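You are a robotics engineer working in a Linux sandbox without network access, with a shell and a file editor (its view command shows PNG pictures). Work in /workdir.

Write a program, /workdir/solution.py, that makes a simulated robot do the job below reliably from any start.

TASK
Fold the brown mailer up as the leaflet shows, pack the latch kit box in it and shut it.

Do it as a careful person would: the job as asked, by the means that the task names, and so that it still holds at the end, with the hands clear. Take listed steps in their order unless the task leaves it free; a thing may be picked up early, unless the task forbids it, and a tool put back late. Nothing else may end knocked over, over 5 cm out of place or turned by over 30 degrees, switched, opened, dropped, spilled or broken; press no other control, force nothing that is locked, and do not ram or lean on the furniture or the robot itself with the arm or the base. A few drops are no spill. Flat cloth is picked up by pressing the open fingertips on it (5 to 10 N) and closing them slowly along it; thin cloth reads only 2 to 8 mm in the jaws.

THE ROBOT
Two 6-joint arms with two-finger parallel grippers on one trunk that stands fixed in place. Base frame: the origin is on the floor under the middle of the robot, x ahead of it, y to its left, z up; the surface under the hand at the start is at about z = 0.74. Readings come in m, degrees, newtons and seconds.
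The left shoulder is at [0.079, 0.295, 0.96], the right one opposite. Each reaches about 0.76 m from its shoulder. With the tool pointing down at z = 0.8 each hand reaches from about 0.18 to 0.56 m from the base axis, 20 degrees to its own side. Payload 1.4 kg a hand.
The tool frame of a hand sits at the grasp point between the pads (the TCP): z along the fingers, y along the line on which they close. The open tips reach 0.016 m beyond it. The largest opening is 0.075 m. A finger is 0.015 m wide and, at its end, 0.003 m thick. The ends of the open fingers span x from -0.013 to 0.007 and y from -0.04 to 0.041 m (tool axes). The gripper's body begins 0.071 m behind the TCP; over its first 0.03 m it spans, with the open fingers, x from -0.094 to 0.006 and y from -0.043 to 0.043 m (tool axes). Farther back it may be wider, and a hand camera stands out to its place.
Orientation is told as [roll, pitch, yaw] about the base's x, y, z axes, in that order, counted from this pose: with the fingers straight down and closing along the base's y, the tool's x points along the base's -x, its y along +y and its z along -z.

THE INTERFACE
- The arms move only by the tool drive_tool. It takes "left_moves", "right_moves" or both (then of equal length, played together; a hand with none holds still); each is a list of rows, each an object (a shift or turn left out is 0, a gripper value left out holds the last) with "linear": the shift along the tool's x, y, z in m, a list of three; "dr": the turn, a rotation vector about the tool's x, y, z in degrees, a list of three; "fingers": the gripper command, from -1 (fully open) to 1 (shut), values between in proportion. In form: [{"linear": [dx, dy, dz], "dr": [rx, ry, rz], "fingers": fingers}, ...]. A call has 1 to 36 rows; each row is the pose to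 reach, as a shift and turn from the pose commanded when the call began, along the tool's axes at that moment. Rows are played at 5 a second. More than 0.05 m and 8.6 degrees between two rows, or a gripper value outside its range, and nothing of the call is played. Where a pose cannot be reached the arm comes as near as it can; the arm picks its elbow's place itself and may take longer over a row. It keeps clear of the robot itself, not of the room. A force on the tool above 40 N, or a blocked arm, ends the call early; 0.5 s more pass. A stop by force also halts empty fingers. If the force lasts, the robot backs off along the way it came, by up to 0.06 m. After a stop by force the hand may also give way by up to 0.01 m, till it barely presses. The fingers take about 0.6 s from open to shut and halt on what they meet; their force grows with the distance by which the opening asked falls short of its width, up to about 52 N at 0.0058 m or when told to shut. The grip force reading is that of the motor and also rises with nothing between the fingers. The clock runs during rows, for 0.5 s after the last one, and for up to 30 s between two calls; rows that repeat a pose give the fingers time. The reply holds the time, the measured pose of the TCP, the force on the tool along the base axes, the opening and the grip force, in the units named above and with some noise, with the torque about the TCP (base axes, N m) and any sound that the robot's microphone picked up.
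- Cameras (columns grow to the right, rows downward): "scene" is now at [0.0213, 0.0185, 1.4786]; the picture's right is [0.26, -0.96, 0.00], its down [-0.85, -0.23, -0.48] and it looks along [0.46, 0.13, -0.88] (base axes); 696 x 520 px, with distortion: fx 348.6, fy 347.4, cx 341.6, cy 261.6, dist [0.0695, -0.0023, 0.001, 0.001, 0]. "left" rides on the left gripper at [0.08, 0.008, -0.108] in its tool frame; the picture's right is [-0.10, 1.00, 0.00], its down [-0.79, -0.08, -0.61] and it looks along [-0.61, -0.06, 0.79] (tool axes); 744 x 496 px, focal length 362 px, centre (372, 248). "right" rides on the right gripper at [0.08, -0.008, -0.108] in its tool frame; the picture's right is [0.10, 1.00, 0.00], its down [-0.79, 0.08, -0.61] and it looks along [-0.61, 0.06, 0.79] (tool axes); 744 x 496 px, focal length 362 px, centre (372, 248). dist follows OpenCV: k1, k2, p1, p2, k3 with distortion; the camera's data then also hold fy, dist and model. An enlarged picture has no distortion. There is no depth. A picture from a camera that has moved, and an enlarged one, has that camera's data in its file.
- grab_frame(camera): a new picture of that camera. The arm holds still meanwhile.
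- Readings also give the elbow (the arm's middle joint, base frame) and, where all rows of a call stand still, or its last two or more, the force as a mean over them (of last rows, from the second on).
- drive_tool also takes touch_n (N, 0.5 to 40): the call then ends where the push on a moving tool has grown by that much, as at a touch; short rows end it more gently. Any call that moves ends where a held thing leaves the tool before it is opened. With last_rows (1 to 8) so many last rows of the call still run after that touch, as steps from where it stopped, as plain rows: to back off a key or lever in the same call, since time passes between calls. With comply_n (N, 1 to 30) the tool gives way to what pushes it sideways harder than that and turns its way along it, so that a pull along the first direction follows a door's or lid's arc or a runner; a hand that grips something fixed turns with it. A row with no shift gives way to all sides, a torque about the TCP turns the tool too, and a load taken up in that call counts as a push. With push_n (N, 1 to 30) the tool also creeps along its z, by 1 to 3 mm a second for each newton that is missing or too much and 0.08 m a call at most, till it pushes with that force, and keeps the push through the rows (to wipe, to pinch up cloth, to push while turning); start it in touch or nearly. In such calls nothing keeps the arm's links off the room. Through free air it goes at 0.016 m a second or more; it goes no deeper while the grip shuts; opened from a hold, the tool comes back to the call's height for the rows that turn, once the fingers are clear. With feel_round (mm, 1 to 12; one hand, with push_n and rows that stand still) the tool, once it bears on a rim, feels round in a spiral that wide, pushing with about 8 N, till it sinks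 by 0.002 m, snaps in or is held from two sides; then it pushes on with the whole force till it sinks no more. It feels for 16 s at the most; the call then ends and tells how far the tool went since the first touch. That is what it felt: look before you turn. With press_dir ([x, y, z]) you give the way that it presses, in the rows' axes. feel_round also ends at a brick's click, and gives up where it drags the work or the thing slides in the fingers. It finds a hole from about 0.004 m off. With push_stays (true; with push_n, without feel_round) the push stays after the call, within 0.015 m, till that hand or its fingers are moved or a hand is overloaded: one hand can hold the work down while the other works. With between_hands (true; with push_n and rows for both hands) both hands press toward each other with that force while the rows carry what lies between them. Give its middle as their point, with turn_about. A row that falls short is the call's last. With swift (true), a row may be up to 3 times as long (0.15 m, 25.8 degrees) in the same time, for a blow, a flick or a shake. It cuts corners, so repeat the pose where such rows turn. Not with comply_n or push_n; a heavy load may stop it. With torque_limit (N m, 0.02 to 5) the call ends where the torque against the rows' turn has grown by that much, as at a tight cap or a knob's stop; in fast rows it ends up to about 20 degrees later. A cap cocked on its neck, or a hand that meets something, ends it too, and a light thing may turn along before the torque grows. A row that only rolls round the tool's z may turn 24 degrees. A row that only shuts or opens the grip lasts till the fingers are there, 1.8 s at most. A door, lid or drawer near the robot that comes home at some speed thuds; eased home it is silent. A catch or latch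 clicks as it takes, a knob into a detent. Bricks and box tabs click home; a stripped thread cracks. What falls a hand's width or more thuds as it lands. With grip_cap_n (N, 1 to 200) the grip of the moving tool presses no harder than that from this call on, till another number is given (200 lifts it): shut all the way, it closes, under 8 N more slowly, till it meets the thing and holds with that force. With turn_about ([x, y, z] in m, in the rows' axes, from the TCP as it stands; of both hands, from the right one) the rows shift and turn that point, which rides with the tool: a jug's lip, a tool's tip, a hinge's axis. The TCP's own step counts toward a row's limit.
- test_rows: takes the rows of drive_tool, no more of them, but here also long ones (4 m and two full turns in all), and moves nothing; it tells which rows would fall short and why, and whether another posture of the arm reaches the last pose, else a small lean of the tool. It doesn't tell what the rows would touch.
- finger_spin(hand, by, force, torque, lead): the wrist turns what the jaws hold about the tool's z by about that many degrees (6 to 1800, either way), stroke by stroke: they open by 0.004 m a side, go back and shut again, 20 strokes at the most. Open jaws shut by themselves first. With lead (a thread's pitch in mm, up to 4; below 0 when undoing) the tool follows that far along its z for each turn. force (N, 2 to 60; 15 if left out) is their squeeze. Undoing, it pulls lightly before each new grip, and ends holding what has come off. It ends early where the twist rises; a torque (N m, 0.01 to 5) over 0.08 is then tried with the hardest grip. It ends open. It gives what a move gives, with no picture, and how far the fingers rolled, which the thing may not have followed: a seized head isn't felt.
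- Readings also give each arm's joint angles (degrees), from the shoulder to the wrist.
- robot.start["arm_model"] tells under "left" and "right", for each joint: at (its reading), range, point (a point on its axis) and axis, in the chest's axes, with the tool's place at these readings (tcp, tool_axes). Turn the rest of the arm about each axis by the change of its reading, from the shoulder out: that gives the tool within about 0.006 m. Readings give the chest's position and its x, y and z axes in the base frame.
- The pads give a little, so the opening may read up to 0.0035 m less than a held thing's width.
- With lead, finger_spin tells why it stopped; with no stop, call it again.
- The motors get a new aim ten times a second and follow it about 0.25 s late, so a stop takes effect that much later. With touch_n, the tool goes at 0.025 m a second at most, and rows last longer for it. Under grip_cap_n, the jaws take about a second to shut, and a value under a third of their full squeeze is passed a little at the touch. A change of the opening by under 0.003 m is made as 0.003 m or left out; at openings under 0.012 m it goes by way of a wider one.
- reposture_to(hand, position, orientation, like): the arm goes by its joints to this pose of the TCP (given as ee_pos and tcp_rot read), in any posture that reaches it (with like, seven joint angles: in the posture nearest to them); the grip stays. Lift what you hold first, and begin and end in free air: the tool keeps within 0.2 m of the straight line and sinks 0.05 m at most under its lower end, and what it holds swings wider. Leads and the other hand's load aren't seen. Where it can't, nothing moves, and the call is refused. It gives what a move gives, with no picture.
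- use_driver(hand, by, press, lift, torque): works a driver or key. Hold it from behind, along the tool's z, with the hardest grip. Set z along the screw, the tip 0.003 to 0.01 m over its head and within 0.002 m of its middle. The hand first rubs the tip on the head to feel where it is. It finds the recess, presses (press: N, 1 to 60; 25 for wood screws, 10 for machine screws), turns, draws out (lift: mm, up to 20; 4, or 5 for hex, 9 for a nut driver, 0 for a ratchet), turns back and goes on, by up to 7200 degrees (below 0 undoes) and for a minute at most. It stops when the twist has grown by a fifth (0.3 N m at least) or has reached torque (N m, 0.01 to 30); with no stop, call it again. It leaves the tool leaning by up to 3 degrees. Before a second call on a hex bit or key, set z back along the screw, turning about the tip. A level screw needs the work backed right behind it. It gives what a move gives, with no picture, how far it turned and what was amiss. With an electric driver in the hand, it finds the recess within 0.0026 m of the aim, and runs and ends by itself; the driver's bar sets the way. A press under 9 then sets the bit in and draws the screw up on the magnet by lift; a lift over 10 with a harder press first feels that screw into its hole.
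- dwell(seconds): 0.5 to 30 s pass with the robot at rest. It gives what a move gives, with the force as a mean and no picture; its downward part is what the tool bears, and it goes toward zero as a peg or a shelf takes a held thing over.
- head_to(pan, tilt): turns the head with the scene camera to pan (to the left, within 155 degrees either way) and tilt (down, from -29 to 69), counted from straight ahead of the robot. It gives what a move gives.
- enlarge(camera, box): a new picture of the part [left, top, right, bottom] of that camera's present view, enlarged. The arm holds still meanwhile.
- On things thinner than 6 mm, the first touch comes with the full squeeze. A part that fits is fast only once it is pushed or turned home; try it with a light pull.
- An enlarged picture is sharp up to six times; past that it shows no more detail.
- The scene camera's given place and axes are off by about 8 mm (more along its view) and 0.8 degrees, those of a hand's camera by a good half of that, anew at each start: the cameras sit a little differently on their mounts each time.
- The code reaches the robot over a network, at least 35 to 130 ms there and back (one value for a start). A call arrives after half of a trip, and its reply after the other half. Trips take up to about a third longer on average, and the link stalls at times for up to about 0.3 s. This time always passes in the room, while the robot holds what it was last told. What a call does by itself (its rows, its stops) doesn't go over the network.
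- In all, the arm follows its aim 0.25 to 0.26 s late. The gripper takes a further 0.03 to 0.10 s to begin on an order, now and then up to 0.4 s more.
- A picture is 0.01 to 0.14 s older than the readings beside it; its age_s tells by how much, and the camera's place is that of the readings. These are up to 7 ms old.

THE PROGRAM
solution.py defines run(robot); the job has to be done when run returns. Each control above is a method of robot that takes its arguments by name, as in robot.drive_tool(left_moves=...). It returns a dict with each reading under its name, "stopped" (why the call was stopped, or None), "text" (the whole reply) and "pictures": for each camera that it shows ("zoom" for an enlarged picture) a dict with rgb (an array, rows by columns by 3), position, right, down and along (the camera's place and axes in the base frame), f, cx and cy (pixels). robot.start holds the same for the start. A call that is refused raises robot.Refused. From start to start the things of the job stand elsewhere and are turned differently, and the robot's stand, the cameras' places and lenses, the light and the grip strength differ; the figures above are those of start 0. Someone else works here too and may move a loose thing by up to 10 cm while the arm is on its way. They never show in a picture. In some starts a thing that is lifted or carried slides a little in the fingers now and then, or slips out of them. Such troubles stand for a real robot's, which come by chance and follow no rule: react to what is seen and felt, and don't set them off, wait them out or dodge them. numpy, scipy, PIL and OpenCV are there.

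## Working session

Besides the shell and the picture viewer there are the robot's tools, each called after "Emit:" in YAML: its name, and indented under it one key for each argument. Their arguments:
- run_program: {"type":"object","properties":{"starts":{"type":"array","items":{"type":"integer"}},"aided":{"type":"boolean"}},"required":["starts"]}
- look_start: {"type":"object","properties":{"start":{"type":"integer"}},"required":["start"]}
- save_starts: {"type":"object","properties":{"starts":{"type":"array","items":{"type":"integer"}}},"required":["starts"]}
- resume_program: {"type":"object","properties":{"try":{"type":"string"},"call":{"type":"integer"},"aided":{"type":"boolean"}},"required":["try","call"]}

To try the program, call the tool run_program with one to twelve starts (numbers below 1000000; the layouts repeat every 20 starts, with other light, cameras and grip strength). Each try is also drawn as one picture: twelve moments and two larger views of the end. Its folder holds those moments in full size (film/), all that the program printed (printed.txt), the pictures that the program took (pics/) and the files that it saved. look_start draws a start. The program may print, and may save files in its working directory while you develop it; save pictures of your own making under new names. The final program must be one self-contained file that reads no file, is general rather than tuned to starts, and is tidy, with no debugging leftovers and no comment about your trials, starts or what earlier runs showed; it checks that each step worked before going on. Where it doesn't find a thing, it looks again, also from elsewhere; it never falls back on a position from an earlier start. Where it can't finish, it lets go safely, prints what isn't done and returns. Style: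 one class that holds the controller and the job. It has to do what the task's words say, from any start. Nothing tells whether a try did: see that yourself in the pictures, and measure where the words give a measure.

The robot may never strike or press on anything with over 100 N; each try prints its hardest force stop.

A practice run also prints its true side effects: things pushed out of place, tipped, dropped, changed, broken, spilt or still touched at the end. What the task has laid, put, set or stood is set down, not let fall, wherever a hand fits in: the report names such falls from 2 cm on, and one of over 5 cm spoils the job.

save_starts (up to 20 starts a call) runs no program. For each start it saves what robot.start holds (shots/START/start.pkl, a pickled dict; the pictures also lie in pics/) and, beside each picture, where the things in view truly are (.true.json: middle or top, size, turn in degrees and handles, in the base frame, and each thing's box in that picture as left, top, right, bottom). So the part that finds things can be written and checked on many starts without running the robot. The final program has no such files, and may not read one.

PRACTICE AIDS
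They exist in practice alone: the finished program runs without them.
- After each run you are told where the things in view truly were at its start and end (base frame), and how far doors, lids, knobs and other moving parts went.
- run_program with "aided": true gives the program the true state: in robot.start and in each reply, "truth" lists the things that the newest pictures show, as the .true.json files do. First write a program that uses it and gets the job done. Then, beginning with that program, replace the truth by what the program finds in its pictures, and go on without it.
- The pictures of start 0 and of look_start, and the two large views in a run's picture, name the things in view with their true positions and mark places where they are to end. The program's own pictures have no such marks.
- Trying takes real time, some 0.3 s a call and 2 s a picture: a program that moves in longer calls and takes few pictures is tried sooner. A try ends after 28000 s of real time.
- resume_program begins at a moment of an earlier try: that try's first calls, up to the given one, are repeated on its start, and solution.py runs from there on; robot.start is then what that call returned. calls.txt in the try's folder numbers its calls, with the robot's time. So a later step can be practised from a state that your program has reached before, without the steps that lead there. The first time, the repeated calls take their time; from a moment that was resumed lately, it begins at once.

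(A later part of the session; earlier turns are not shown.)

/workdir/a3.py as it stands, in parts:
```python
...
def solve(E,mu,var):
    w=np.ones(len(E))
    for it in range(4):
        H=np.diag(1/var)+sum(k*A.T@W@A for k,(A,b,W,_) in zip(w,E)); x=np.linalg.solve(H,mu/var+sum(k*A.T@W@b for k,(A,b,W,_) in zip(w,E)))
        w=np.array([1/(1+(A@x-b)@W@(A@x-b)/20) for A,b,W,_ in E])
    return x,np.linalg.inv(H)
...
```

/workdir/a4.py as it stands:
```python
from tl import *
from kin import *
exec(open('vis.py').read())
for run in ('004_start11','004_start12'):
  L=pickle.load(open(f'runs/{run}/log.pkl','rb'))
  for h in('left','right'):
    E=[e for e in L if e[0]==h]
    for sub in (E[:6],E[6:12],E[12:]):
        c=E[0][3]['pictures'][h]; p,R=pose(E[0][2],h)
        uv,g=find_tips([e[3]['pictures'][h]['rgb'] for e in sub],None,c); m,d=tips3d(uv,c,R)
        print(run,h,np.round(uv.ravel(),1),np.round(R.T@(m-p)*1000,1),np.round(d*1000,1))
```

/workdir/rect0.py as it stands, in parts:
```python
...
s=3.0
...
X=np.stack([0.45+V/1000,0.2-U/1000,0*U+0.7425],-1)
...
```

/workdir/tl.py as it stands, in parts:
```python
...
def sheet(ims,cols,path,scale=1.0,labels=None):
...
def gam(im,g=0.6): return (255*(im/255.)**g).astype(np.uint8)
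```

```bash
cd /workdir; mkdir -p old src; mv a1.py a2.py a3.py a4.py e_cal.py e_trk.py geo0.py rect0.py kin.py vis.py cal.pkl prior.pkl old/
cat > src/00_base.py <<'EOF'
"""Fold a roll-end mailer, pack the latch kit box in it and shut it.

Lengths in the mailer's frame are in mm: u runs to the right along the hinge of the lid, v from
the front wall to the back wall, w up from the table. The base frame is in metres. A hand's pose
is that of the point between its fingertips.
"""
from types import SimpleNamespace

import cv2
import numpy as np
from scipy.optimize import least_squares
from scipy.spatial.transform import Rotation

HANDS = ("left", "right")
SIDE = {"left": -1, "right": 1}
TABLE = 0.74
CARD = 2.8
ROW_TIME = 0.2

# The arm: its six joints among the seven readings, the fingertips in the tool frame, and how far
# friction keeps each joint behind its command.
JOINTS = [0, 1, 3, 4, 5, 6]
TOOL_DOWN = np.diag([-1.0, 1.0, -1.0])
TIP = np.array([0.007, 0.0, 0.014])
LAG = np.radians([0.25, 0.75, 0.65, 0.5, 0.45, 0.4])
# What lies between the motors and the links: give under weight (rad per N m) and play (rad).
GIVE = np.array([0.0, 0.76, 0.47, 5.3, 5.8, 0.0]) * 1e-3
PLAY_BY_MOTION = np.array([3.3, 1.1, 0.5, 0.5, 1.15, 1.1]) * 1e-3
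PLAY_BY_WEIGHT = np.array([0.0, 0.0, 0.0, 2.0, 2.0, 0.0]) * 1e-3
# An arm's own errors, as mean and spread: six joint zeros, the shift and the tilt of its foot,
# the fingers' place across the tool, and the turn of the hand camera.
ERROR_MEAN = np.array([0, 5, 2.5, 0, 0, 0, 0, 0, -0.7, 0, 0, -1.1, 0, 0, 0]) * 1e-3
ERROR_SPREAD = np.array([20, 6, 7, 25, 25, 40, 15, 15, 1.5, 3, 20, 0.8, 6, 6, 6]) * 1e-3

# The right half of the flat blank's outline.
HALF_BLANK = np.array([
    (0, -110.5), (5.5, -112.2), (9.5, -116.3), (11, -121.8), (90, -121.8), (90, -120.3),
    (119, -118.3), (144, -104.5), (144, -66), (140, -62), (156.3, -60.6), (156.3, -56.5),
    (223.5, -53.5), (223.5, 53.5), (156.3, 56.5), (156.3, 60.6), (140, 62), (144, 66),
    (144, 104.5), (119, 118.3), (90, 120.3), (82, 124), (91, 125.5), (100, 131), (109, 139),
    (118, 149), (127, 160), (135.5, 173), (135.5, 212), (82.2, 230.5), (82.2, 236.5),
    (77.3, 236.5), (77.3, 270), (75.5, 279), (70.5, 286.7), (63, 291.7), (54, 293.5), (0, 293.5)])
BLANK = np.vstack([HALF_BLANK, (HALF_BLANK * [-1, 1])[-2:0:-1]])
SLOTS = [np.array([(84.3, 18.6), (84.3, 43.2), (88.7, 43.2), (88.7, 18.6)])[::a * b] * [a, b]
         for a in (1, -1) for b in (1, -1)]


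class Unfinished(Exception):
    """A step of the job could not be done."""


def unit(v):
    v = np.asarray(v, float)
    return v / np.linalg.norm(v)


def cross(a, b):
    return np.stack([a[..., 1] * b[..., 2] - a[..., 2] * b[..., 1],
                     a[..., 2] * b[..., 0] - a[..., 0] * b[..., 2],
                     a[..., 0] * b[..., 1] - a[..., 1] * b[..., 0]], -1)


def turn(vector):
    return cv2.Rodrigues(np.asarray(vector, float))[0]


def turn_vector(rotation):
    return Rotation.from_matrix(rotation).as_rotvec()


def read_pose(reply, hand):
    rotation = Rotation.from_euler("xyz", reply[hand + "_tcp_rot"], degrees=True).as_matrix()
    return np.array(reply[hand + "_ee_pos"]), rotation @ TOOL_DOWN


def read_arm(start, hand):
    model, chest = start["arm_model"][hand], np.array(start["chest position"])
    axes = np.array(model["axis"])[JOINTS]
    at = np.radians(model["at"])[JOINTS]
    return SimpleNamespace(
        at=at, limits=np.radians(model["range"])[JOINTS],
        points=np.array(model["point"])[JOINTS] + chest,
        axes=axes / np.linalg.norm(axes, axis=1)[:, None], tcp=np.array(model["tcp"]) + chest,
        tool=Rotation.from_matrix(np.array(model["tool_axes"]).T).as_matrix(),
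        error=ERROR_MEAN.copy(), aim=at.copy(), way=np.zeros(6), trim=np.zeros(6),
        command=read_pose(start, hand), opening=0.075)


def chain(arm, q):
    """The TCP, the tool's axes, and each joint's point and axis, as the motors read them."""
    rotation, shift = np.eye(3), np.zeros(3)
    points, axes = np.empty((6, 3)), np.empty((6, 3))
    for i in range(6):
        points[i], axes[i] = rotation @ arm.points[i] + shift, rotation @ arm.axes[i]
        rotation = rotation @ turn(arm.axes[i] * (q[i] - arm.at[i]))
        shift = points[i] - rotation @ arm.points[i]
    return rotation @ arm.tcp + shift, rotation @ arm.tool, points, axes


def error_terms(arm, q, way):
    """The fingertips' pose as read, its Jacobian, and its error: a known part, and one column
    for each of the arm's own errors."""
    tcp, tool, points, axes = chain(arm, q)
    tip = tcp + tool @ TIP
    jacobian = np.vstack([cross(axes, tip - points).T, axes.T])
    masses = np.array([0.0, 1.47, 0.98, 0.47, 0.4, 0.7])[:, None]
    centres = np.array([points[0], (points[1] + points[2]) / 2, (points[2] + points[3]) / 2,
                        (points[3] + points[5]) / 2, points[5], tcp + tool @ [-0.04, 0, -0.09]])
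    levers = (np.cumsum((masses * centres)[::-1], 0)[::-1]
              - np.cumsum(masses[::-1], 0)[::-1] * points)
    weight = 9.81 * (axes[:, 1] * levers[:, 0] - axes[:, 0] * levers[:, 1])
    known = jacobian @ (GIVE * weight + PLAY_BY_WEIGHT * np.tanh(weight / 0.1)
                        - PLAY_BY_MOTION * way)
    known[:3] += (0.0004 * tool[:, 2] - 0.0011 * np.array([axes[1, 1], -axes[1, 0], 0.0])
                  - 0.002 * (points[3] - points[1]))
    columns = np.zeros((6, 12))
    columns[:, :6] = jacobian
    columns[:3, 6:9] = np.eye(3)
    columns[:3, 9:11] = cross(np.eye(3)[:2], tip - points[0]).T
    columns[3:5, 9:11] = np.eye(2)
    columns[:3, 11] = tool[:, 0]
    return tip, tool, jacobian, known, columns


def true_pose(arm, q, way):
    tip, tool, jacobian, known, columns = error_terms(arm, q, way)
    error = known + columns @ arm.error[:12]
    return tip + error[:3], turn(error[3:]) @ tool, jacobian


def solve_joints(arm, tip, tool, q, way=0.0, as_read=False):
    """Joint readings near q for a pose, and by how much (m) they miss it. The tool's turn
    yields before its place."""
    q = q.copy()
    scale = np.array([1, 1, 1, 0.05, 0.05, 0.05])
    for _ in range(40):
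        if as_read:
            at, axes, points, joint_axes = chain(arm, q)
            jacobian = np.vstack([cross(joint_axes, at - points).T, joint_axes.T])
        else:
            at, axes, jacobian = true_pose(arm, q, way)
        miss = np.r_[tip - at, turn_vector(tool @ axes.T)] * scale
        jacobian = jacobian * scale[:, None]
        pull = jacobian.T @ miss
        margin = 0.0 if as_read else 0.03
        low, high = arm.limits[:, 0] + margin, arm.limits[:, 1] - margin
        jacobian[:, ((q <= low) & (pull < 0)) | ((q >= high) & (pull > 0))] = 0
        step = np.linalg.solve(jacobian.T @ jacobian + 1e-6 * np.eye(6), jacobian.T @ miss)
        largest = np.abs(step).max()
        q = np.clip(q + step * min(1.0, 0.4 / max(largest, 1e-9)), low, high)
        if largest < 2e-4:
            break
    return q, float(np.linalg.norm(miss))


def tool_axes(along, camera):
    """The tool frame with its fingers pointing `along` and its camera on the side `camera`."""
    z = unit(along)
    x = unit(camera - (camera @ z) * z)
    return np.column_stack([x, cross(z, x), z])


def to_base(frame, points):
    """Points of a frame (x, y, yaw) on the table, given in mm, in the base frame."""
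    return np.asarray(points, float) @ turn([0, 0, frame[2]]).T / 1000 + [*frame[:2], TABLE]


def to_frame(frame, points):
    return (np.asarray(points, float) - [*frame[:2], TABLE]) @ turn([0, 0, frame[2]]) * 1000


def lifted(outline, w):
    outline = np.asarray(outline, float)
    return np.concatenate([outline, np.full(outline.shape[:-1] + (1,), float(w))], -1)


def moved(picture, correction):
    """The picture with its camera shifted and turned by `correction`."""
    rotation = turn(correction[3:6])
    return {**picture, "position": picture["position"] + correction[:3],
            **{key: rotation @ picture[key] for key in ("right", "down", "along")}}


def project(picture, points):
    offset = points - picture["position"]
    depth = np.maximum(offset @ picture["along"], 1e-3)
    x, y = offset @ picture["right"] / depth, offset @ picture["down"] / depth
    if "dist" in picture:
        k1, k2, p1, p2, k3 = picture["dist"]
        r = np.minimum(x * x + y * y, 4.0)
        gain = 1 + r * (k1 + r * (k2 + r * k3))
        x, y = (x * gain + 2 * p1 * x * y + p2 * (r + 2 * x * x),
                y * gain + p1 * (r + 2 * y * y) + 2 * p2 * x * y)
    return np.stack([picture["cx"] + picture["f"] * x,
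                     picture["cy"] + picture.get("fy", picture["f"]) * y], -1)


def sample(image, pixels):
    pixels = pixels.astype(np.float32)
    return cv2.remap(image, pixels[..., 0], pixels[..., 1], cv2.INTER_LINEAR,
                     borderMode=cv2.BORDER_REPLICATE)


def warmth(rgb):
    """High on brown card, low on the bench and on the robot."""
    smooth = cv2.GaussianBlur(rgb.astype(np.float32), (0, 0), 0.7)
    return smooth[..., 0] - 0.5 * (smooth[..., 1] + smooth[..., 2])


def blank_edges():
    """Points along the blank's plain edges, with their outward normals."""
    points, normals = [], []
    for outline in [BLANK] + SLOTS:
        for a, b in zip(outline, np.roll(outline, -1, 0)):
            count = int(np.linalg.norm(b - a) / 4)
            for k in range(count if count > 1 else 0):
                u, v = a + (b - a) * (k + 0.5) / count
                at_tab = abs(u) > 222 and 17 < abs(v) < 45
                at_cut = (135 < abs(u) < 150 and 58 < abs(v) < 64
                          or 80 < abs(u) < 100 and 118 < v < 132)
                if not (at_tab or at_cut):
                    points.append((u, v, CARD))
                    normals.append(unit([b[1] - a[1], a[0] - b[0], 0]))
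    return np.array(points), np.array(normals)


def match_edges(picture, image, points, normals, reach, hidden=None):
    """Where, within `reach` pixels of each edge point, the image falls off most steeply outward.
    Gives the points that found an edge, with the edge's pixel and normal."""
    at = project(picture, points)
    along = project(picture, points + 0.001 * cross(normals, np.array([0.0, 0, 1]))) - at
    out = along[:, ::-1] * [1, -1] / np.maximum(np.linalg.norm(along, axis=1), 1e-9)[:, None]
    out *= np.sign(np.sum(out * (project(picture, points + 0.001 * normals) - at), 1))[:, None]
    seen = np.all((at > 4) & (at < np.array(image.shape[::-1]) - 5), 1)
    if hidden is not None:
        seen[seen] = ~hidden[at[seen, 1].astype(int), at[seen, 0].astype(int)]
    index = np.flatnonzero(seen)
    if len(index) < 20:
        return index[:0], at[:0], out[:0]
    at, out = at[index], out[index]
    steps = np.arange(-reach - 3, reach + 3.01, 0.5)
    profile = sample(image, at[:, None] + out[:, None] * steps[:, None])
    fall, steps = profile[:, :-4] - profile[:, 4:], steps[2:-2]
    best = (fall * (1 - 0.4 * (steps / (reach + 3)) ** 2))[:, 1:-1].argmax(1) + 1
    before, peak, after = (fall[np.arange(len(at)), best + k] for k in (-1, 0, 1))
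    fine = np.clip(0.5 * (before - after) / np.minimum(before - 2 * peak + after, -1e-6), -1, 1)
    good = peak > max(3.0, 0.3 * np.percentile(peak, 75))
    return index[good], (at + out * (steps[best] + 0.5 * fine)[:, None])[good], out[good]


def fit_blank(picture, frame, spread, reaches, hidden=None):
    """Fit the flat blank's outline to a picture by correcting the camera (6 values) and the
    blank's frame (3 values), each by about its `spread`."""
    image, x, spread = warmth(picture["rgb"]), np.zeros(9), np.array(spread)
    points, normals = blank_edges()
    for reach in reaches:
        now = frame + x[6:]
        index, pixels, out = match_edges(moved(picture, x), image, to_base(now, points),
                                         normals @ turn([0, 0, now[2]]).T, reach, hidden)
        if len(index) < 50:
            return None

        def misses(y):
            at = project(moved(picture, y * spread), to_base(frame + (y * spread)[6:], points[index]))
            return np.r_[np.sum((at - pixels) * out, 1), 0.5 * y]

        fit = least_squares(misses, x / spread, loss="cauchy", f_scale=max(0.5, reach / 5),
                            x_scale="jac", max_nfev=15)
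        x = fit.x * spread
    close = np.abs(fit.fun[:-9]) < 1.2
    slope = fit.jac[:-9, :6] / spread[:6]
    return SimpleNamespace(camera=x[:6], frame=frame + x[6:], share=close.mean(),
                           count=int(close.sum()), information=slope.T @ slope)


def search_blank(picture):
    """The frame of the flat blank anywhere on the table, roughly, and how well it matches."""
    cell, half = 0.005, 64
    x, y = np.meshgrid(np.arange(-0.2, 1.05, cell), np.arange(-0.7, 0.9, cell))
    rgb = cv2.GaussianBlur(picture["rgb"].astype(np.float32), (0, 0), 1.0)
    tint = np.clip((rgb[..., 0] - rgb[..., 2]) / (rgb.sum(2) + 60), -0.05, 0.2)
    plan = sample(tint, project(picture, np.stack([x, y, np.full_like(x, TABLE)], -1)))
    best = (-1.0, None)
    for yaw in np.radians(np.arange(-180, 180, 4)):
        shape = np.zeros((2 * half + 1, 2 * half + 1), np.uint8)
        corners = to_base((0, 0, yaw), lifted(BLANK, 0))[:, :2] / cell + half
        cv2.fillPoly(shape, [np.round(corners * 16).astype(np.int32)], 1, shift=4)
        ring = cv2.dilate(shape, np.ones((7, 7), np.uint8)) - shape
        rim = shape - cv2.erode(shape, np.ones((7, 7), np.uint8))
        kernel = (0.5 * rim / rim.sum() + 0.5 * shape / shape.sum() - ring / ring.sum())
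        score = cv2.matchTemplate(plan, kernel.astype(np.float32), cv2.TM_CCORR)
        row, column = np.unravel_index(score.argmax(), score.shape)
        if score[row, column] > best[0]:
            at = (row + half, column + half)
            best = (float(score[row, column]), np.array([x[at], y[at], yaw]))
    return best[1], best[0]


def gripper_mask(hand):
    """Where a hand's own open gripper may stand in its camera's picture."""
    outline = np.array([(270, 180), (310, 190), (310, 380), (440, 380), (440, 330), (450, 170),
                        (505, 170), (565, 260), (744, 370), (744, 496), (75, 496), (80, 385),
                        (210, 255)])
    if hand == "right":
        outline = outline * [-1, 1] + [744, 0]
    return cv2.fillPoly(np.zeros((496, 744), np.uint8), [outline.astype(np.int32)], 1) > 0


def find_fingertips(pictures, tool):
    """The middle of the open fingertips, as the first picture's camera is said to see it."""
    left, top, zoom = 200, 150, 4
    grey = np.percentile([p["rgb"][top:top + 120, left:left + 350].mean(2) for p in pictures], 75, 0)
    grey = cv2.resize(grey.astype(np.float32), None, fx=zoom, fy=zoom, interpolation=cv2.INTER_CUBIC)
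    picture, rays = pictures[0], []
    for start in (0, 175 * zoom):
        part = grey[:, start:start + 175 * zoom]
        level = (np.percentile(part[-60:], 12) + np.median(part[:100])) / 2
        labels = cv2.connectedComponents((part < level).astype(np.uint8))[1]
        if not labels[-1].any():
            return None
        rows, columns = np.nonzero(labels == np.bincount(labels[-1][labels[-1] > 0]).argmax())
        end = (rows > rows.min() + 3) & (rows <= rows.min() + 8)
        x = left + (start + columns[end].mean() + 0.5) / zoom - 0.5
        y = top + (rows.min() + 0.5) / zoom - 0.5
        rays.append(picture["along"] + (picture["right"] * (x - picture["cx"])
                                        + picture["down"] * (y - picture["cy"])) / picture["f"])
    span = np.column_stack([-rays[0], rays[1]])
    depths = np.linalg.lstsq(span, 0.078 * tool[:, 1], rcond=None)[0]
    if np.linalg.norm(span @ depths - 0.078 * tool[:, 1]) > 0.002:
        return None
    return picture["position"] + (depths[0] * rays[0] + depths[1] * rays[1]) / 2


EOF
cat > src/20_control.py <<'EOF'
class MailerJob:
    """The controller of the two arms, and the job."""

    def __init__(self, robot):
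        self.robot = robot
        self.reply = robot.start
        self.arms = {hand: read_arm(robot.start, hand) for hand in HANDS}
        self.scene = robot.start["pictures"]["scene"]
        self.scene_error = np.zeros(6)
        self.frame = None

    # ---- Moving ----

    def joints(self, hand):
        rough = np.radians(self.reply[hand + "_joint angles"])[JOINTS]
        return solve_joints(self.arms[hand], *read_pose(self.reply, hand), rough, as_read=True)[0]

    def where(self, hand):
        """Where the fingertips are, in the mailer's frame."""
        arm = self.arms[hand]
        return to_frame(self.frame, true_pose(arm, self.joints(hand), arm.way)[0])

    def play(self, plans, **options):
        """Play rows of (joint aims, opening), leading each joint by its lag. Tells whether all
        of them were played."""
        count = max(len(plan) for plan in plans.values())
        size = int(np.ceil(count / np.ceil(count / 36)))
        for first in range(0, count, size):
            moves = {}
            for hand, plan in plans.items():
                arm, rows = self.arms[hand], []
                origin, axes = arm.command
                for k in range(first, min(first + size, count)):
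                    q, arm.opening = plan[min(k, len(plan) - 1)]
                    arm.way = np.clip(arm.way + (q - arm.aim) / 0.002, -1, 1)
                    arm.aim = q
                    arm.command = chain(arm, q + LAG * arm.way + arm.trim)[:2]
                    rows.append({"linear": (axes.T @ (arm.command[0] - origin)).tolist(),
                                 "dr": np.degrees(turn_vector(axes.T @ arm.command[1])).tolist(),
                                 "fingers": float(np.clip(1 - arm.opening / 0.0375, -1, 1))})
                moves[hand + "_moves"] = rows
            self.reply = self.robot.drive_tool(**moves, **options)
            if self.reply["stopped"]:
                for hand in plans:
                    arm = self.arms[hand]
                    arm.aim, arm.command = self.joints(hand), read_pose(self.reply, hand)
                    arm.way, arm.trim = np.zeros(6), np.zeros(6)
                return False
        return True

    def move(self, speed=80.0, **goals):
        """Move hands in straight lines through goals (place, axes, opening) of the mailer's
        frame, at `speed` mm a second. Two hands reach their goals in step."""
        options = {key: goals.pop(key) for key in list(goals) if key not in HANDS}
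        yaw = turn([0, 0, self.frame[2]])
        plans = {hand: [] for hand in goals}
        state = {hand: (*true_pose(self.arms[hand], self.arms[hand].aim, 0.0)[:2],
                        self.arms[hand].opening) for hand in goals}
        for k in range(max(len(way) for way in goals.values())):
            ends, count = {}, 1
            for hand, way in goals.items():
                place, axes, opening = way[min(k, len(way) - 1)]
                ends[hand] = (to_base(self.frame, place), yaw @ axes, opening / 1000)
                gap = np.linalg.norm(ends[hand][0] - state[hand][0]) * 1000
                angle = np.linalg.norm(turn_vector(ends[hand][1] @ state[hand][1].T))
                count = max(count, gap / (speed * ROW_TIME), np.degrees(angle) / 6,
                            abs(ends[hand][2] - state[hand][2]) / 0.02)
            count = int(np.ceil(count - 0.01))
            for hand, plan in plans.items():
                arm, (p0, r0, o0), (p1, r1, o1) = self.arms[hand], state[hand], ends[hand]
                spin = turn_vector(r1 @ r0.T)
                for share in np.arange(1, count + 1) / count:
                    q, miss = solve_joints(arm, p0 + share * (p1 - p0), turn(share * spin) @ r0,
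                                           plan[-1][0] if plan else arm.aim, arm.way * 0)
                    if miss > 0.02:
                        raise Unfinished(f"the {hand} arm does not reach its place")
                    plan.append((q, o0 + share * (o1 - o0)))
            state = ends
        return self.play(plans, **options)

    def swing(self, **goals):
        """Move arms by their joints to (joint aims, opening in mm)."""
        count = 1
        for hand, (q, _) in goals.items():
            arm = self.arms[hand]
            poses = [chain(arm, arm.aim + (q - arm.aim) * k / 10)[:2] for k in range(11)]
            for (p0, r0), (p1, r1) in zip(poses, poses[1:]):
                count = max(count, 10 * np.linalg.norm(p1 - p0) / 0.036,
                            10 * np.degrees(np.linalg.norm(turn_vector(r1 @ r0.T))) / 6.5)
        count = int(np.ceil(count))
        return self.play({hand: [(self.arms[hand].aim + (q - self.arms[hand].aim) * k / count,
                                  opening / 1000) for k in range(1, count + 1)]
                          for hand, (q, opening) in goals.items()})

    def posture(self, hand, place, axes):
        arm = self.arms[hand]
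        return solve_joints(arm, to_base(self.frame, place), turn([0, 0, self.frame[2]]) @ axes,
                            arm.at)

    def park(self, *hands, opening=0.0):
        """Take hands to their own sides, out of the scene camera's view of the work."""
        goals = {}
        for hand in hands:
            arm = self.arms[hand]
            tip = np.array([0.24, -0.44 * SIDE[hand], 0.95])
            goals[hand] = (solve_joints(arm, tip, TOOL_DOWN, arm.at)[0], opening)
        self.swing(**goals)

    # ---- Looking ----

    def look(self, points, margin=12):
        """An enlarged, corrected picture of the scene round some points of the base frame."""
        pixels = project(moved(self.scene, self.scene_error), points)
        low, high = pixels.min(0) - margin, pixels.max(0) + margin
        size = np.array([4, 3]) * max(29, *((high - low) / [4, 3]))
        size = np.minimum(size, [692, 519])
        corner = np.clip((low + high - size) / 2, 0, [696, 520] - size)
        box = [int(v) for v in (*corner, *(corner + size))]
        picture = self.robot.enlarge(camera="scene", box=box)["pictures"]["zoom"]
        return moved(picture, self.scene_error)

    def find_blank(self):
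        """Find the flat blank, and correct the scene camera by its known shape."""
        for pan, tilt in (None, None), (10, 60), (35, 55), (-20, 55):
            if pan is not None:
                self.reply = self.robot.head_to(pan=pan, tilt=tilt)
            self.scene = self.robot.grab_frame(camera="scene")["pictures"]["scene"]
            self.scene_error = np.zeros(6)
            frame, _ = search_blank(self.scene)
            picture = self.look(to_base(frame, lifted(BLANK, 0)))
            fit = fit_blank(picture, frame, [0.008] * 3 + [0.012] * 3 + [0.05, 0.05, 0.2],
                            (24, 16, 8, 4, 3))
            if fit and fit.share > 0.7 and fit.count > 200:
                self.frame, self.scene_error = fit.frame, fit.camera
                return
        raise Unfinished("the flat mailer was not found")

    def view_postures(self, hand):
        """Varied postures in which a hand's camera sees the blank."""
        arm, postures = self.arms[hand], []
        centre = to_base(self.frame, (25 * SIDE[hand], 35, 0))
        outward = unit((centre - arm.points[0]) * [1, 1, 0])
        for roll, lean, side in ((-75, 20, 0), (-40, 35, -25), (0, 10, 0), (0, 40, 0),
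                                 (40, 30, 25), (75, 20, 0), (100, 35, -15)):
            for extra in range(0, 45, 5):
                along = (turn(outward * np.radians(side * SIDE[hand]))
                         @ (outward * np.tan(np.radians(lean + extra)) - [0, 0, 1]))
                tool = tool_axes(along, -outward) @ turn([0, 0, np.radians(roll * SIDE[hand])])
                sight = tool @ unit([-0.38, 0, 0.92])
                tip = centre - 0.31 * sight - tool @ ([0.08, 0, -0.108] - TIP)
                q, miss = solve_joints(arm, tip, tool, arm.at)
                if miss < 0.001 and tip[2] > TABLE + 0.07 and tip[0] > 0.2:
                    postures.append(q)
                    break
        return postures

    def calibrate(self, hand):
        """Learn an arm's errors from its camera's views of the flat blank."""
        arm, views = self.arms[hand], []
        for q in self.view_postures(hand):
            self.swing(**{hand: (q, 75.0)})
            self.reply = self.robot.dwell(seconds=0.5)
            picture = self.robot.grab_frame(camera=hand)["pictures"][hand]
            fit = fit_blank(picture, self.frame, [0.03] * 3 + [0.1] * 3 + [1e-6] * 3,
                            (40, 30, 20, 12, 6, 3, 3), gripper_mask(hand))
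            views.append((picture, fit, self.joints(hand), arm.way.copy()))
        tcp, tool = chain(arm, views[0][2])[:2]
        seen = find_fingertips([view[0] for view in views], tool)
        views = [view for view in views if view[1] and view[1].share > 0.75]
        if seen is None or len(views) < 4:
            return False
        seen, equations = tool.T @ (seen - tcp), []
        for picture, fit, q, way in views:
            tip, tool, _, known, columns = error_terms(arm, q, way)
            lever = tip + tool @ (seen - TIP) - picture["position"]
            found = picture["position"] + fit.camera[:3] + turn(fit.camera[3:]) @ lever
            carry = np.eye(6)
            carry[:3, 3:] = -cross(np.eye(3), lever)
            doubt = (0.25 * carry @ np.linalg.inv(fit.information) @ carry.T
                     + np.diag([0.0004] * 3 + [0.0015] * 3) ** 2)
            equations.append((np.hstack([columns, np.vstack([np.zeros((3, 3)), tool])]),
                              np.r_[found - tip, fit.camera[3:]] - known, np.linalg.inv(doubt)))
        trust = np.ones(len(equations))
        for _ in range(5):
            normal, right = np.diag(ERROR_SPREAD ** -2.0), ERROR_MEAN / ERROR_SPREAD ** 2
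            for share, (a, b, weight) in zip(trust, equations):
                normal, right = normal + share * a.T @ weight @ a, right + share * a.T @ weight @ b
            error = np.linalg.solve(normal, right)
            trust = [1 / (1 + (a @ error - b) @ weight @ (a @ error - b) / 20)
                     for a, b, weight in equations]
        misses = [np.linalg.norm((a @ error - b)[:3]) for a, b, _ in equations]
        self.note("calibration", hand, np.round(np.array(misses) * 1000, 1), np.round(seen * 1000, 1))
        arm.error = error
        return np.median(misses) < 0.002

EOF
cat > src/90_dev.py <<'EOF'
    def note(self, *a):
        print(*a)

import pickle, os, time, glob
from PIL import Image
np.set_printoptions(precision=1, suppress=True, linewidth=200)
SHORT={'front wall':'F','back wall':'B','lid':'lid','lid tuck':'tuck','left front ear':'eLF','right front ear':'eRF','left back ear':'eLB','right back ear':'eRB','left outer wall':'oL','right outer wall':'oR','left wall top':'tL','right wall top':'tR','left inner wall':'iL','right inner wall':'iR','left lid wing':'wL','right lid wing':'wR'}
class Counting:
    def __init__(s, robot, n=0): s.r, s.n, s.start, s.Refused, s.truth = robot, n, robot.start, robot.Refused, {}
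    def __getattr__(s, k):
        f = getattr(s.r, k)
        def g(**kw):
            s.n += 1
            r = f(**kw)
            for t in r.get('truth', []) or []: s.truth[t['name']] = t
            if r.get('stopped'): print('   STOPPED call', s.n, r['stopped'][:150])
            for key in r:
                if any(w in key for w in ('sound', 'short', 'heard', 'micro', 'clear', 'reach')): print('   call', s.n, key, ':', str(r[key])[:200])
            return r
        return g
class Dev(MailerJob):
    def save(self, name):
        pickle.dump((self.robot.n, {k: v for k, v in self.__dict__.items() if k not in ('robot','shots')}), open(f'cp_{name}.pkl', 'wb'))
        print('CHECKPOINT', name, 'call', self.robot.n, 't', self.reply['clock'])
    def load(self, path):
        self.robot.n, d = pickle.load(open('/workdir/runs/' + path, 'rb')); self.__dict__.update(d)
    def angles(self):
        return {SHORT.get(n[13:], n[13:]): t['now'] for n, t in self.robot.truth.items() if 'now' in t}
    def snap(self, tag, box=None, cam=None):
        self.robot.truth = {}
        if cam: pic = self.robot.grab_frame(camera=cam)['pictures'][cam]
        else:
            box = box or ((-230, 230), (-125, 200), (0, 120))
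            pic = self.look(to_base(self.frame, [(u, v, w) for u in box[0] for v in box[1] for w in box[2]]), 0)
        self.__dict__.setdefault('shots', []).append((tag, pic, self.frame.copy(), dict(self.robot.truth), {h: (self.joints(h), self.arms[h].opening) for h in HANDS}))
        pickle.dump(self.shots, open('shots.pkl', 'wb'))
        m = self.robot.truth.get('brown mailer'); a = self.angles()
        print(f'[{tag}] t={self.reply["clock"]}', ' '.join(f'{k}={a[k]:.0f}' for k in sorted(a) if abs(a[k]) > .9), '|', m and (to_frame(self.frame, m['centre']).round(0).tolist(), round(m['yaw'] - np.degrees(self.frame[2])), m['tilt']),
              '|', *[f'{h[0]}:{self.where(h).round(0)} F{(np.array(self.reply[h + "_ft_force"]) @ turn([0,0,self.frame[2]])).round(0)}' for h in HANDS if self.where(h)[2] < 190])
        return pic
def run(robot):
    job = Dev(Counting(robot))
    experiment(job)
EOF
cat > mk.sh <<'EOF'
#!/bin/bash
# build a development solution.py: mk.sh exp/<file>.py
cd /workdir; cat src/[0-8]*.py src/90_dev.py $1 > solution.py; python3 -c "import ast;ast.parse(open('solution.py').read())"
EOF
chmod +x mk.sh; mkdir -p exp
cat > show.py <<'EOF'
from tl import *
run=sorted(glob.glob('runs/*'))[-1] if len(sys.argv)<2 or sys.argv[1]=='-' else 'runs/'+sys.argv[1]
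S=pickle.load(open(run+'/shots.pkl','rb'))
if len(sys.argv)>2: S=eval('[S[i] for i in np.r_[%s]]'%sys.argv[2])
n=len(S); cols=2 if n<=4 else 3 if n<=9 else 4
sheet([gam(s[1]['rgb'],.75) for s in S],cols,'v/a.png',{2:.9,3:.7,4:.55}[cols],[s[0] for s in S]); print(run,n)
EOF
cat > exp/cal.py <<'EOF'
def experiment(j):
    j.park(*HANDS, opening=75)
    t=time.process_time(); j.find_blank(); print(j.frame*[1000,1000,57.3], j.scene_error*1000, time.process_time()-t)
    for h in HANDS:
        t=time.process_time(); print(j.calibrate(h), j.arms[h].error*1000, time.process_time()-t); j.park(h)
    j.save('cal')
    j.snap('flat')
EOF
./mk.sh exp/cal.py
```

```text
(no output)
```

Emit:
run_program:
  starts: [12]
  aided: true

```text
start 12: the program ran to its end; ended at 63 s after 48 calls; force stops 0; side effects: none; picture: runs/007_start12/film.png
truly, at the start (base frame, m): brown mailer middle [0.387, 0.031, 0.741], turned -98.0 degrees; latch kit box middle [0.384, -0.291, 0.754], turned -95.0 degrees; brown mailer inside top [0.391, 0.03, 0.743], turned -98.0 degrees; brown mailer left front ear middle [0.316, 0.159, 0.741], turned to -0.0 degrees (shut 90.0, open 0.0); brown mailer front wall middle [0.298, 0.044, 0.741], turned to 0.0 degrees (shut 90.0, open 0.0); brown mailer left outer wall middle [0.405, 0.154, 0.741], turned to -0.0 degrees (shut 90.0, open 0.0); brown mailer left wall top middle [0.411, 0.189, 0.741], turned to 0.0 degrees (shut 90.0, open 0.0); brown mailer left inner wall middle [0.416, 0.223, 0.741], turned to 0.0 degrees (shut 90.0, open 0.0); brown mailer left back ear middle [0.492, 0.132, 0.741], turned to 0.0 degrees (shut 90.0, open 0.0); brown mailer back wall middle [0.477, 0.017, 0.741], turned to -0.0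 degrees (shut 90.0, open 0.0); brown mailer right front ear middle [0.282, -0.071, 0.741], turned to -0.0 degrees (shut 90.0, open 0.0); brown mailer right outer wall middle [0.369, -0.093, 0.741], turned to -0.0 degrees (shut 90.0, open 0.0); brown mailer right wall top middle [0.363, -0.127, 0.741], turned to 0.0 degrees (shut 90.0, open 0.0); brown mailer right back ear middle [0.458, -0.097, 0.741], turned to 0.0 degrees (shut 90.0, open 0.0); brown mailer left lid wing middle [0.581, 0.108, 0.741], turned to 0.0 degrees (shut 90.0, open 0.0); brown mailer lid middle [0.564, 0.004, 0.741], turned to -0.0 degrees (shut 90.0, open 0.0)
truly, at the end (base frame, m): brown mailer middle [0.387, 0.031, 0.741], turned -98.0 degrees; latch kit box middle [0.384, -0.291, 0.754], turned -95.0 degrees; brown mailer inside top [0.391, 0.03, 0.743], turned -98.0 degrees; brown mailer left inner wall middle [0.416, 0.223, 0.741], turned to 0.0 degrees (shut 90.0, open 0.0); brown mailer right inner wall middle [0.358, -0.161, 0.741], turned to 0.0 degrees (shut 90.0, open 0.0); brown mailer left front ear middle [0.316, 0.159, 0.741], turned to -0.0 degrees (shut 90.0, open 0.0); brown mailer left wall top middle [0.411, 0.189, 0.741], turned to 0.0 degrees (shut 90.0, open 0.0); brown mailer right wall top middle [0.363, -0.127, 0.741], turned to 0.0 degrees (shut 90.0, open 0.0); brown mailer left outer wall middle [0.405, 0.154, 0.741], turned to -0.0 degrees (shut 90.0, open 0.0); brown mailer right outer wall middle [0.369, -0.093, 0.741], turned to -0.0 degrees (shut 90.0, open 0.0); brown mailer right front ear middle [0.282, -0.071, 0.741], turned to -0.0 degrees (shut 90.0, open 0.0)
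truly, parts that move: brown mailer left front ear turns from 90 (shut) to 0 (open) degrees: -0 at the start, -0 to -0 on the way, -0 at the end; brown mailer front wall turns from 90 (shut) to 0 (open) degrees: 0 at the start, 0 to 0 on the way, 0 at the end; brown mailer left outer wall turns from 90 (shut) to 0 (open) degrees: -0 at the start, -0 to -0 on the way, -0 at the end; brown mailer left wall top turns from 90 (shut) to 0 (open) degrees: 0 at the start, 0 to 0 on the way, 0 at the end; brown mailer left inner wall turns from 90 (shut) to 0 (open) degrees: 0 at the start, 0 to 0 on the way, 0 at the end; brown mailer left back ear turns from 90 (shut) to 0 (open) degrees: 0 at the start, 0 to 0 on the way, 0 at the end; brown mailer back wall turns from 90 (shut) to 0 (open) degrees: -0 at the start, -0 to -0 on the way, -0 at the end; brown mailer right front ear turns from 90 (shut) to 0 (open) degrees: -0 at the start, -0 to -0 on the way, -0 at the end
[389.7  21.1 -98.8] [  0.3   0.3  -2.  -17.8   6.3   0.2] 0.16345674799999999
calibration left [1.1 0.3 0.3 0.4 0.5 0.3 0.6] [ 1.8 -1.  13.9]
True [ 10.4   1.2   3.9   2.1  30.4  -1.    8.5 -11.3  -1.5  -0.3 -15.5  -2.6  10.5  -5.1   2.4] 0.48122668599999996
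calibration right [0.8 0.5 0.7 0.6 0.2 0.7 0.6] [ 7.1 -1.4 12.6]
True [ -2.1   0.8  -0.3  51.3  21.2   2.4  15.3  -5.1  -3.    0.8 -10.   -1.4  -6.7 -10.6   5. ] 0.4731197520000001
CHECKPOINT cal call 47 t 62.5
[flat] t=62.5  | ([-9.0, -4.0, 1.0], 1, 0) |
```

```bash
cd /workdir; cat >> src/90_dev.py <<'EOF'
def A(az, tilt, roll=0):
    """fingers lean by tilt, pointing toward azimuth az (deg from +u); roll 0: camera on the leaning-toward side (up), 180: camera under"""
    d = np.array([np.cos(np.radians(az)), np.sin(np.radians(az)), 0.0])
    t = np.radians(tilt)
    return tool_axes(d*np.sin(t) - [0, 0, np.cos(t)], d*np.cos(t) + [0, 0, np.sin(t)]) @ turn([0, 0, np.radians(roll)])
def goto(j, **g):
    o = {}
    for h, (p, R, op) in g.items():
        q, miss = j.posture(h, p, R); print('goto', h, np.degrees(q).round(0), 'miss %.1f' % (miss*1000)); o[h] = (q, op)
    j.swing(**o)
EOF
cat > exp/p1.py <<'EOF'
def experiment(j):
    j.load('007_start12/cp_cal.pkl')
    H=A(180,30,0); L=A(0,30,0)
    goto(j,right=((50,0,100),H,0),left=((-235,0,100),L,0))
    j.move(right=[((50,0,10),H,0)],left=[((-235,0,10),L,0)]); j.snap('above')
    j.move(speed=30,right=[((50,0,-8),H,0)],left=[((-233,0,-1),L,0)]); j.snap('down')
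    j.move(speed=20,left=[((-218,0,-1),L,0)]); j.snap('push')
    j.move(speed=20,left=[((-216,0,15),L,0)]); j.snap('lift')
    def arc(a,r): return (-93.2-r*np.cos(np.radians(a)),0,1.4+r*np.sin(np.radians(a)))
    j.move(speed=40,left=[(arc(12,105),L,0)]); j.snap('under')
    j.move(speed=40,left=[(arc(30,100),L,0),(arc(45,80),L,0),(arc(60,55),L,0)]); j.snap('60')
    j.move(speed=40,left=[((-190,0,30),L,0)]); j.snap('rel')
    L=A(0,38,0)
    j.move(speed=40,left=[(arc(60,52),L,0),(arc(90,52),L,0)]); j.snap('90')
    j.move(speed=40,left=[((-170,0,40),L,0)]); j.snap('rel')
    j.reply=j.robot.dwell(seconds=10); j.snap('rel10')
    j.save('p1')
EOF
./mk.sh exp/p1.py
```

```text
(no output)
```

Emit:
resume_program:
  try: "007_start12"
  call: 47
  aided: true

```text
start 12: the program crashed; ended at 63 s after 0 calls; force stops 0; side effects: none; picture: runs/008_start12/film.png
truly, at the start (base frame, m): brown mailer middle [0.387, 0.031, 0.741], turned -98.0 degrees; latch kit box middle [0.384, -0.291, 0.754], turned -95.0 degrees; brown mailer inside top [0.391, 0.03, 0.743], turned -98.0 degrees; brown mailer left front ear middle [0.316, 0.159, 0.741], turned to -0.0 degrees (shut 90.0, open 0.0); brown mailer front wall middle [0.298, 0.044, 0.741], turned to 0.0 degrees (shut 90.0, open 0.0); brown mailer left outer wall middle [0.405, 0.154, 0.741], turned to -0.0 degrees (shut 90.0, open 0.0); brown mailer left wall top middle [0.411, 0.189, 0.741], turned to 0.0 degrees (shut 90.0, open 0.0); brown mailer left inner wall middle [0.416, 0.223, 0.741], turned to 0.0 degrees (shut 90.0, open 0.0); brown mailer left back ear middle [0.492, 0.132, 0.741], turned to 0.0 degrees (shut 90.0, open 0.0); brown mailer back wall middle [0.477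, 0.017, 0.741], turned to -0.0 degrees (shut 90.0, open 0.0); brown mailer right front ear middle [0.282, -0.071, 0.741], turned to -0.0 degrees (shut 90.0, open 0.0); brown mailer right outer wall middle [0.369, -0.093, 0.741], turned to -0.0 degrees (shut 90.0, open 0.0); brown mailer right wall top middle [0.363, -0.127, 0.741], turned to 0.0 degrees (shut 90.0, open 0.0); brown mailer right back ear middle [0.458, -0.097, 0.741], turned to 0.0 degrees (shut 90.0, open 0.0); brown mailer left lid wing middle [0.581, 0.108, 0.741], turned to 0.0 degrees (shut 90.0, open 0.0); brown mailer lid middle [0.564, 0.004, 0.741], turned to -0.0 degrees (shut 90.0, open 0.0)
truly, at the end (base frame, m): brown mailer middle [0.387, 0.031, 0.741], turned -98.0 degrees; latch kit box middle [0.384, -0.291, 0.754], turned -95.0 degrees; brown mailer inside top [0.391, 0.03, 0.743], turned -98.0 degrees; brown mailer left inner wall middle [0.416, 0.223, 0.741], turned to 0.0 degrees (shut 90.0, open 0.0); brown mailer right inner wall middle [0.358, -0.161, 0.741], turned to 0.0 degrees (shut 90.0, open 0.0); brown mailer left front ear middle [0.316, 0.159, 0.741], turned to -0.0 degrees (shut 90.0, open 0.0); brown mailer left wall top middle [0.411, 0.189, 0.741], turned to 0.0 degrees (shut 90.0, open 0.0); brown mailer right wall top middle [0.363, -0.127, 0.741], turned to 0.0 degrees (shut 90.0, open 0.0); brown mailer left outer wall middle [0.405, 0.154, 0.741], turned to -0.0 degrees (shut 90.0, open 0.0); brown mailer right outer wall middle [0.369, -0.093, 0.741], turned to -0.0 degrees (shut 90.0, open 0.0); brown mailer right front ear middle [0.282, -0.071, 0.741], turned to -0.0 degrees (shut 90.0, open 0.0)
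truly, parts that move: brown mailer left front ear turns from 90 (shut) to 0 (open) degrees: -0 at the start, -0 to -0 on the way, -0 at the end; brown mailer front wall turns from 90 (shut) to 0 (open) degrees: 0 at the start, 0 to 0 on the way, 0 at the end; brown mailer left outer wall turns from 90 (shut) to 0 (open) degrees: -0 at the start, -0 to -0 on the way, -0 at the end; brown mailer left wall top turns from 90 (shut) to 0 (open) degrees: 0 at the start, 0 to 0 on the way, 0 at the end; brown mailer left inner wall turns from 90 (shut) to 0 (open) degrees: 0 at the start, 0 to 0 on the way, 0 at the end; brown mailer left back ear turns from 90 (shut) to 0 (open) degrees: 0 at the start, 0 to 0 on the way, 0 at the end; brown mailer back wall turns from 90 (shut) to 0 (open) degrees: -0 at the start, -0 to -0 on the way, -0 at the end; brown mailer right front ear turns from 90 (shut) to 0 (open) degrees: -0 at the start, -0 to -0 on the way, -0 at the end
Traceback (most recent call last):
  File "solution.py", line 570, in run
    job = Dev(Counting(robot))
  File "solution.py", line 341, in __init__
    self.scene = robot.start["pictures"]["scene"]
                 ~~~~~~~~~~~~~~~~~~~~~~~^^^^^^^^^
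KeyError: 'scene'
```

```bash
cd /workdir; python3 show.py
```

```text
Traceback (most recent call last):
  File "/workdir/show.py", line 3, in <module>
    S=pickle.load(open(run+'/shots.pkl','rb'))
                  ~~~~^^^^^^^^^^^^^^^^^^^^^^^
FileNotFoundError: [Errno 2] No such file or directory: 'runs/008_start12/shots.pkl'
```

View /workdir/v/a.png

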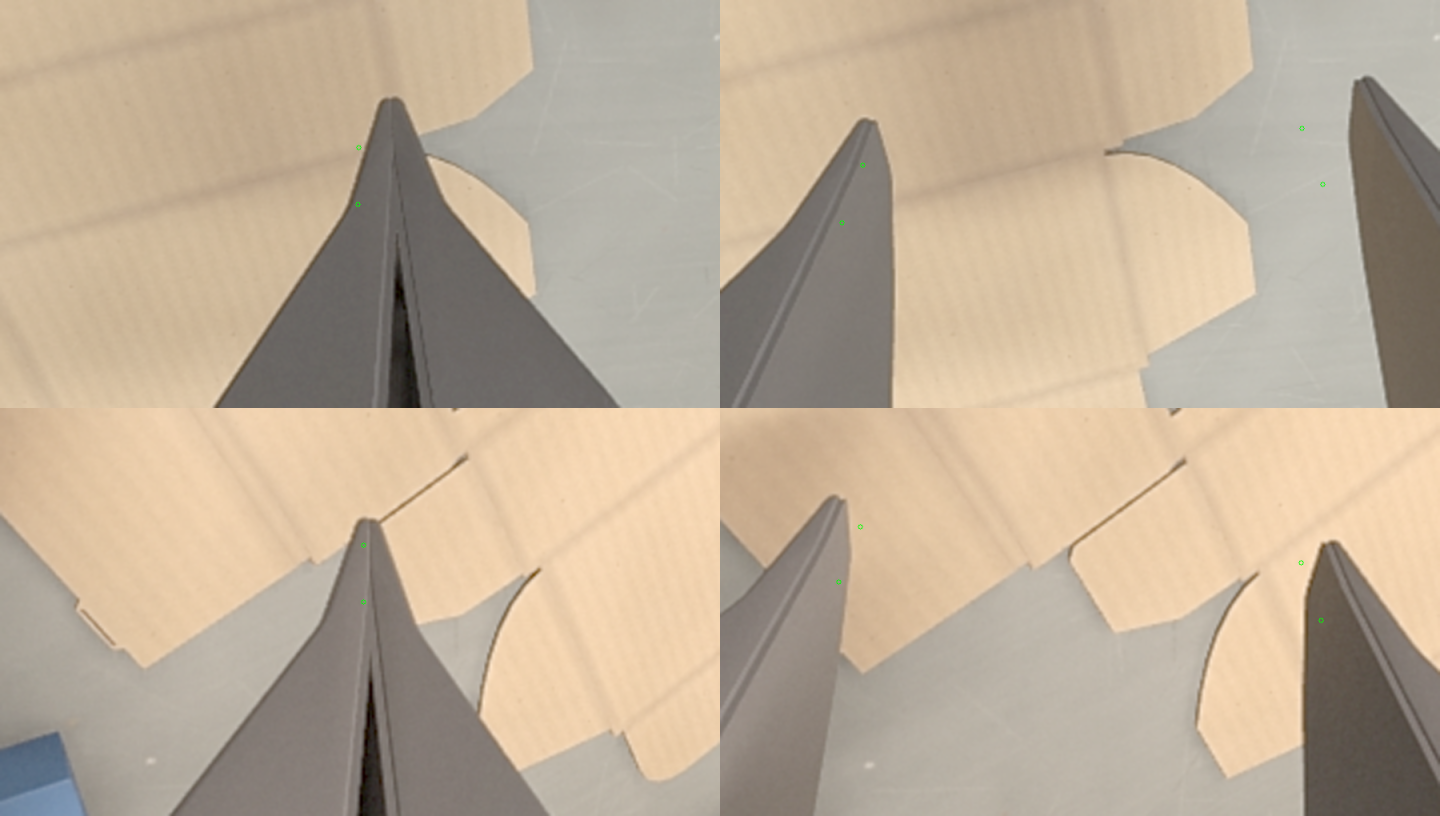

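```bash
cd /workdir; python3 - <<'EOF'
s=open('src/90_dev.py').read()
s=s.replace("""    job = Dev(Counting(robot))
""","""    if 'scene' in robot.start.get('pictures', {}) and 'arm_model' in robot.start: job = Dev(Counting(robot))
    else: job = Dev.__new__(Dev); job.robot = Counting(robot)
""")
open('src/90_dev.py','w').write(s)
s=open('show.py').read()
s=s.replace("run=sorted","import os\nif os.path.exists('v/a.png'): os.remove('v/a.png')\nrun=sorted")
open('show.py','w').write(s)
EOF
./mk.sh exp/p1.py
```

```text
(no output)
```

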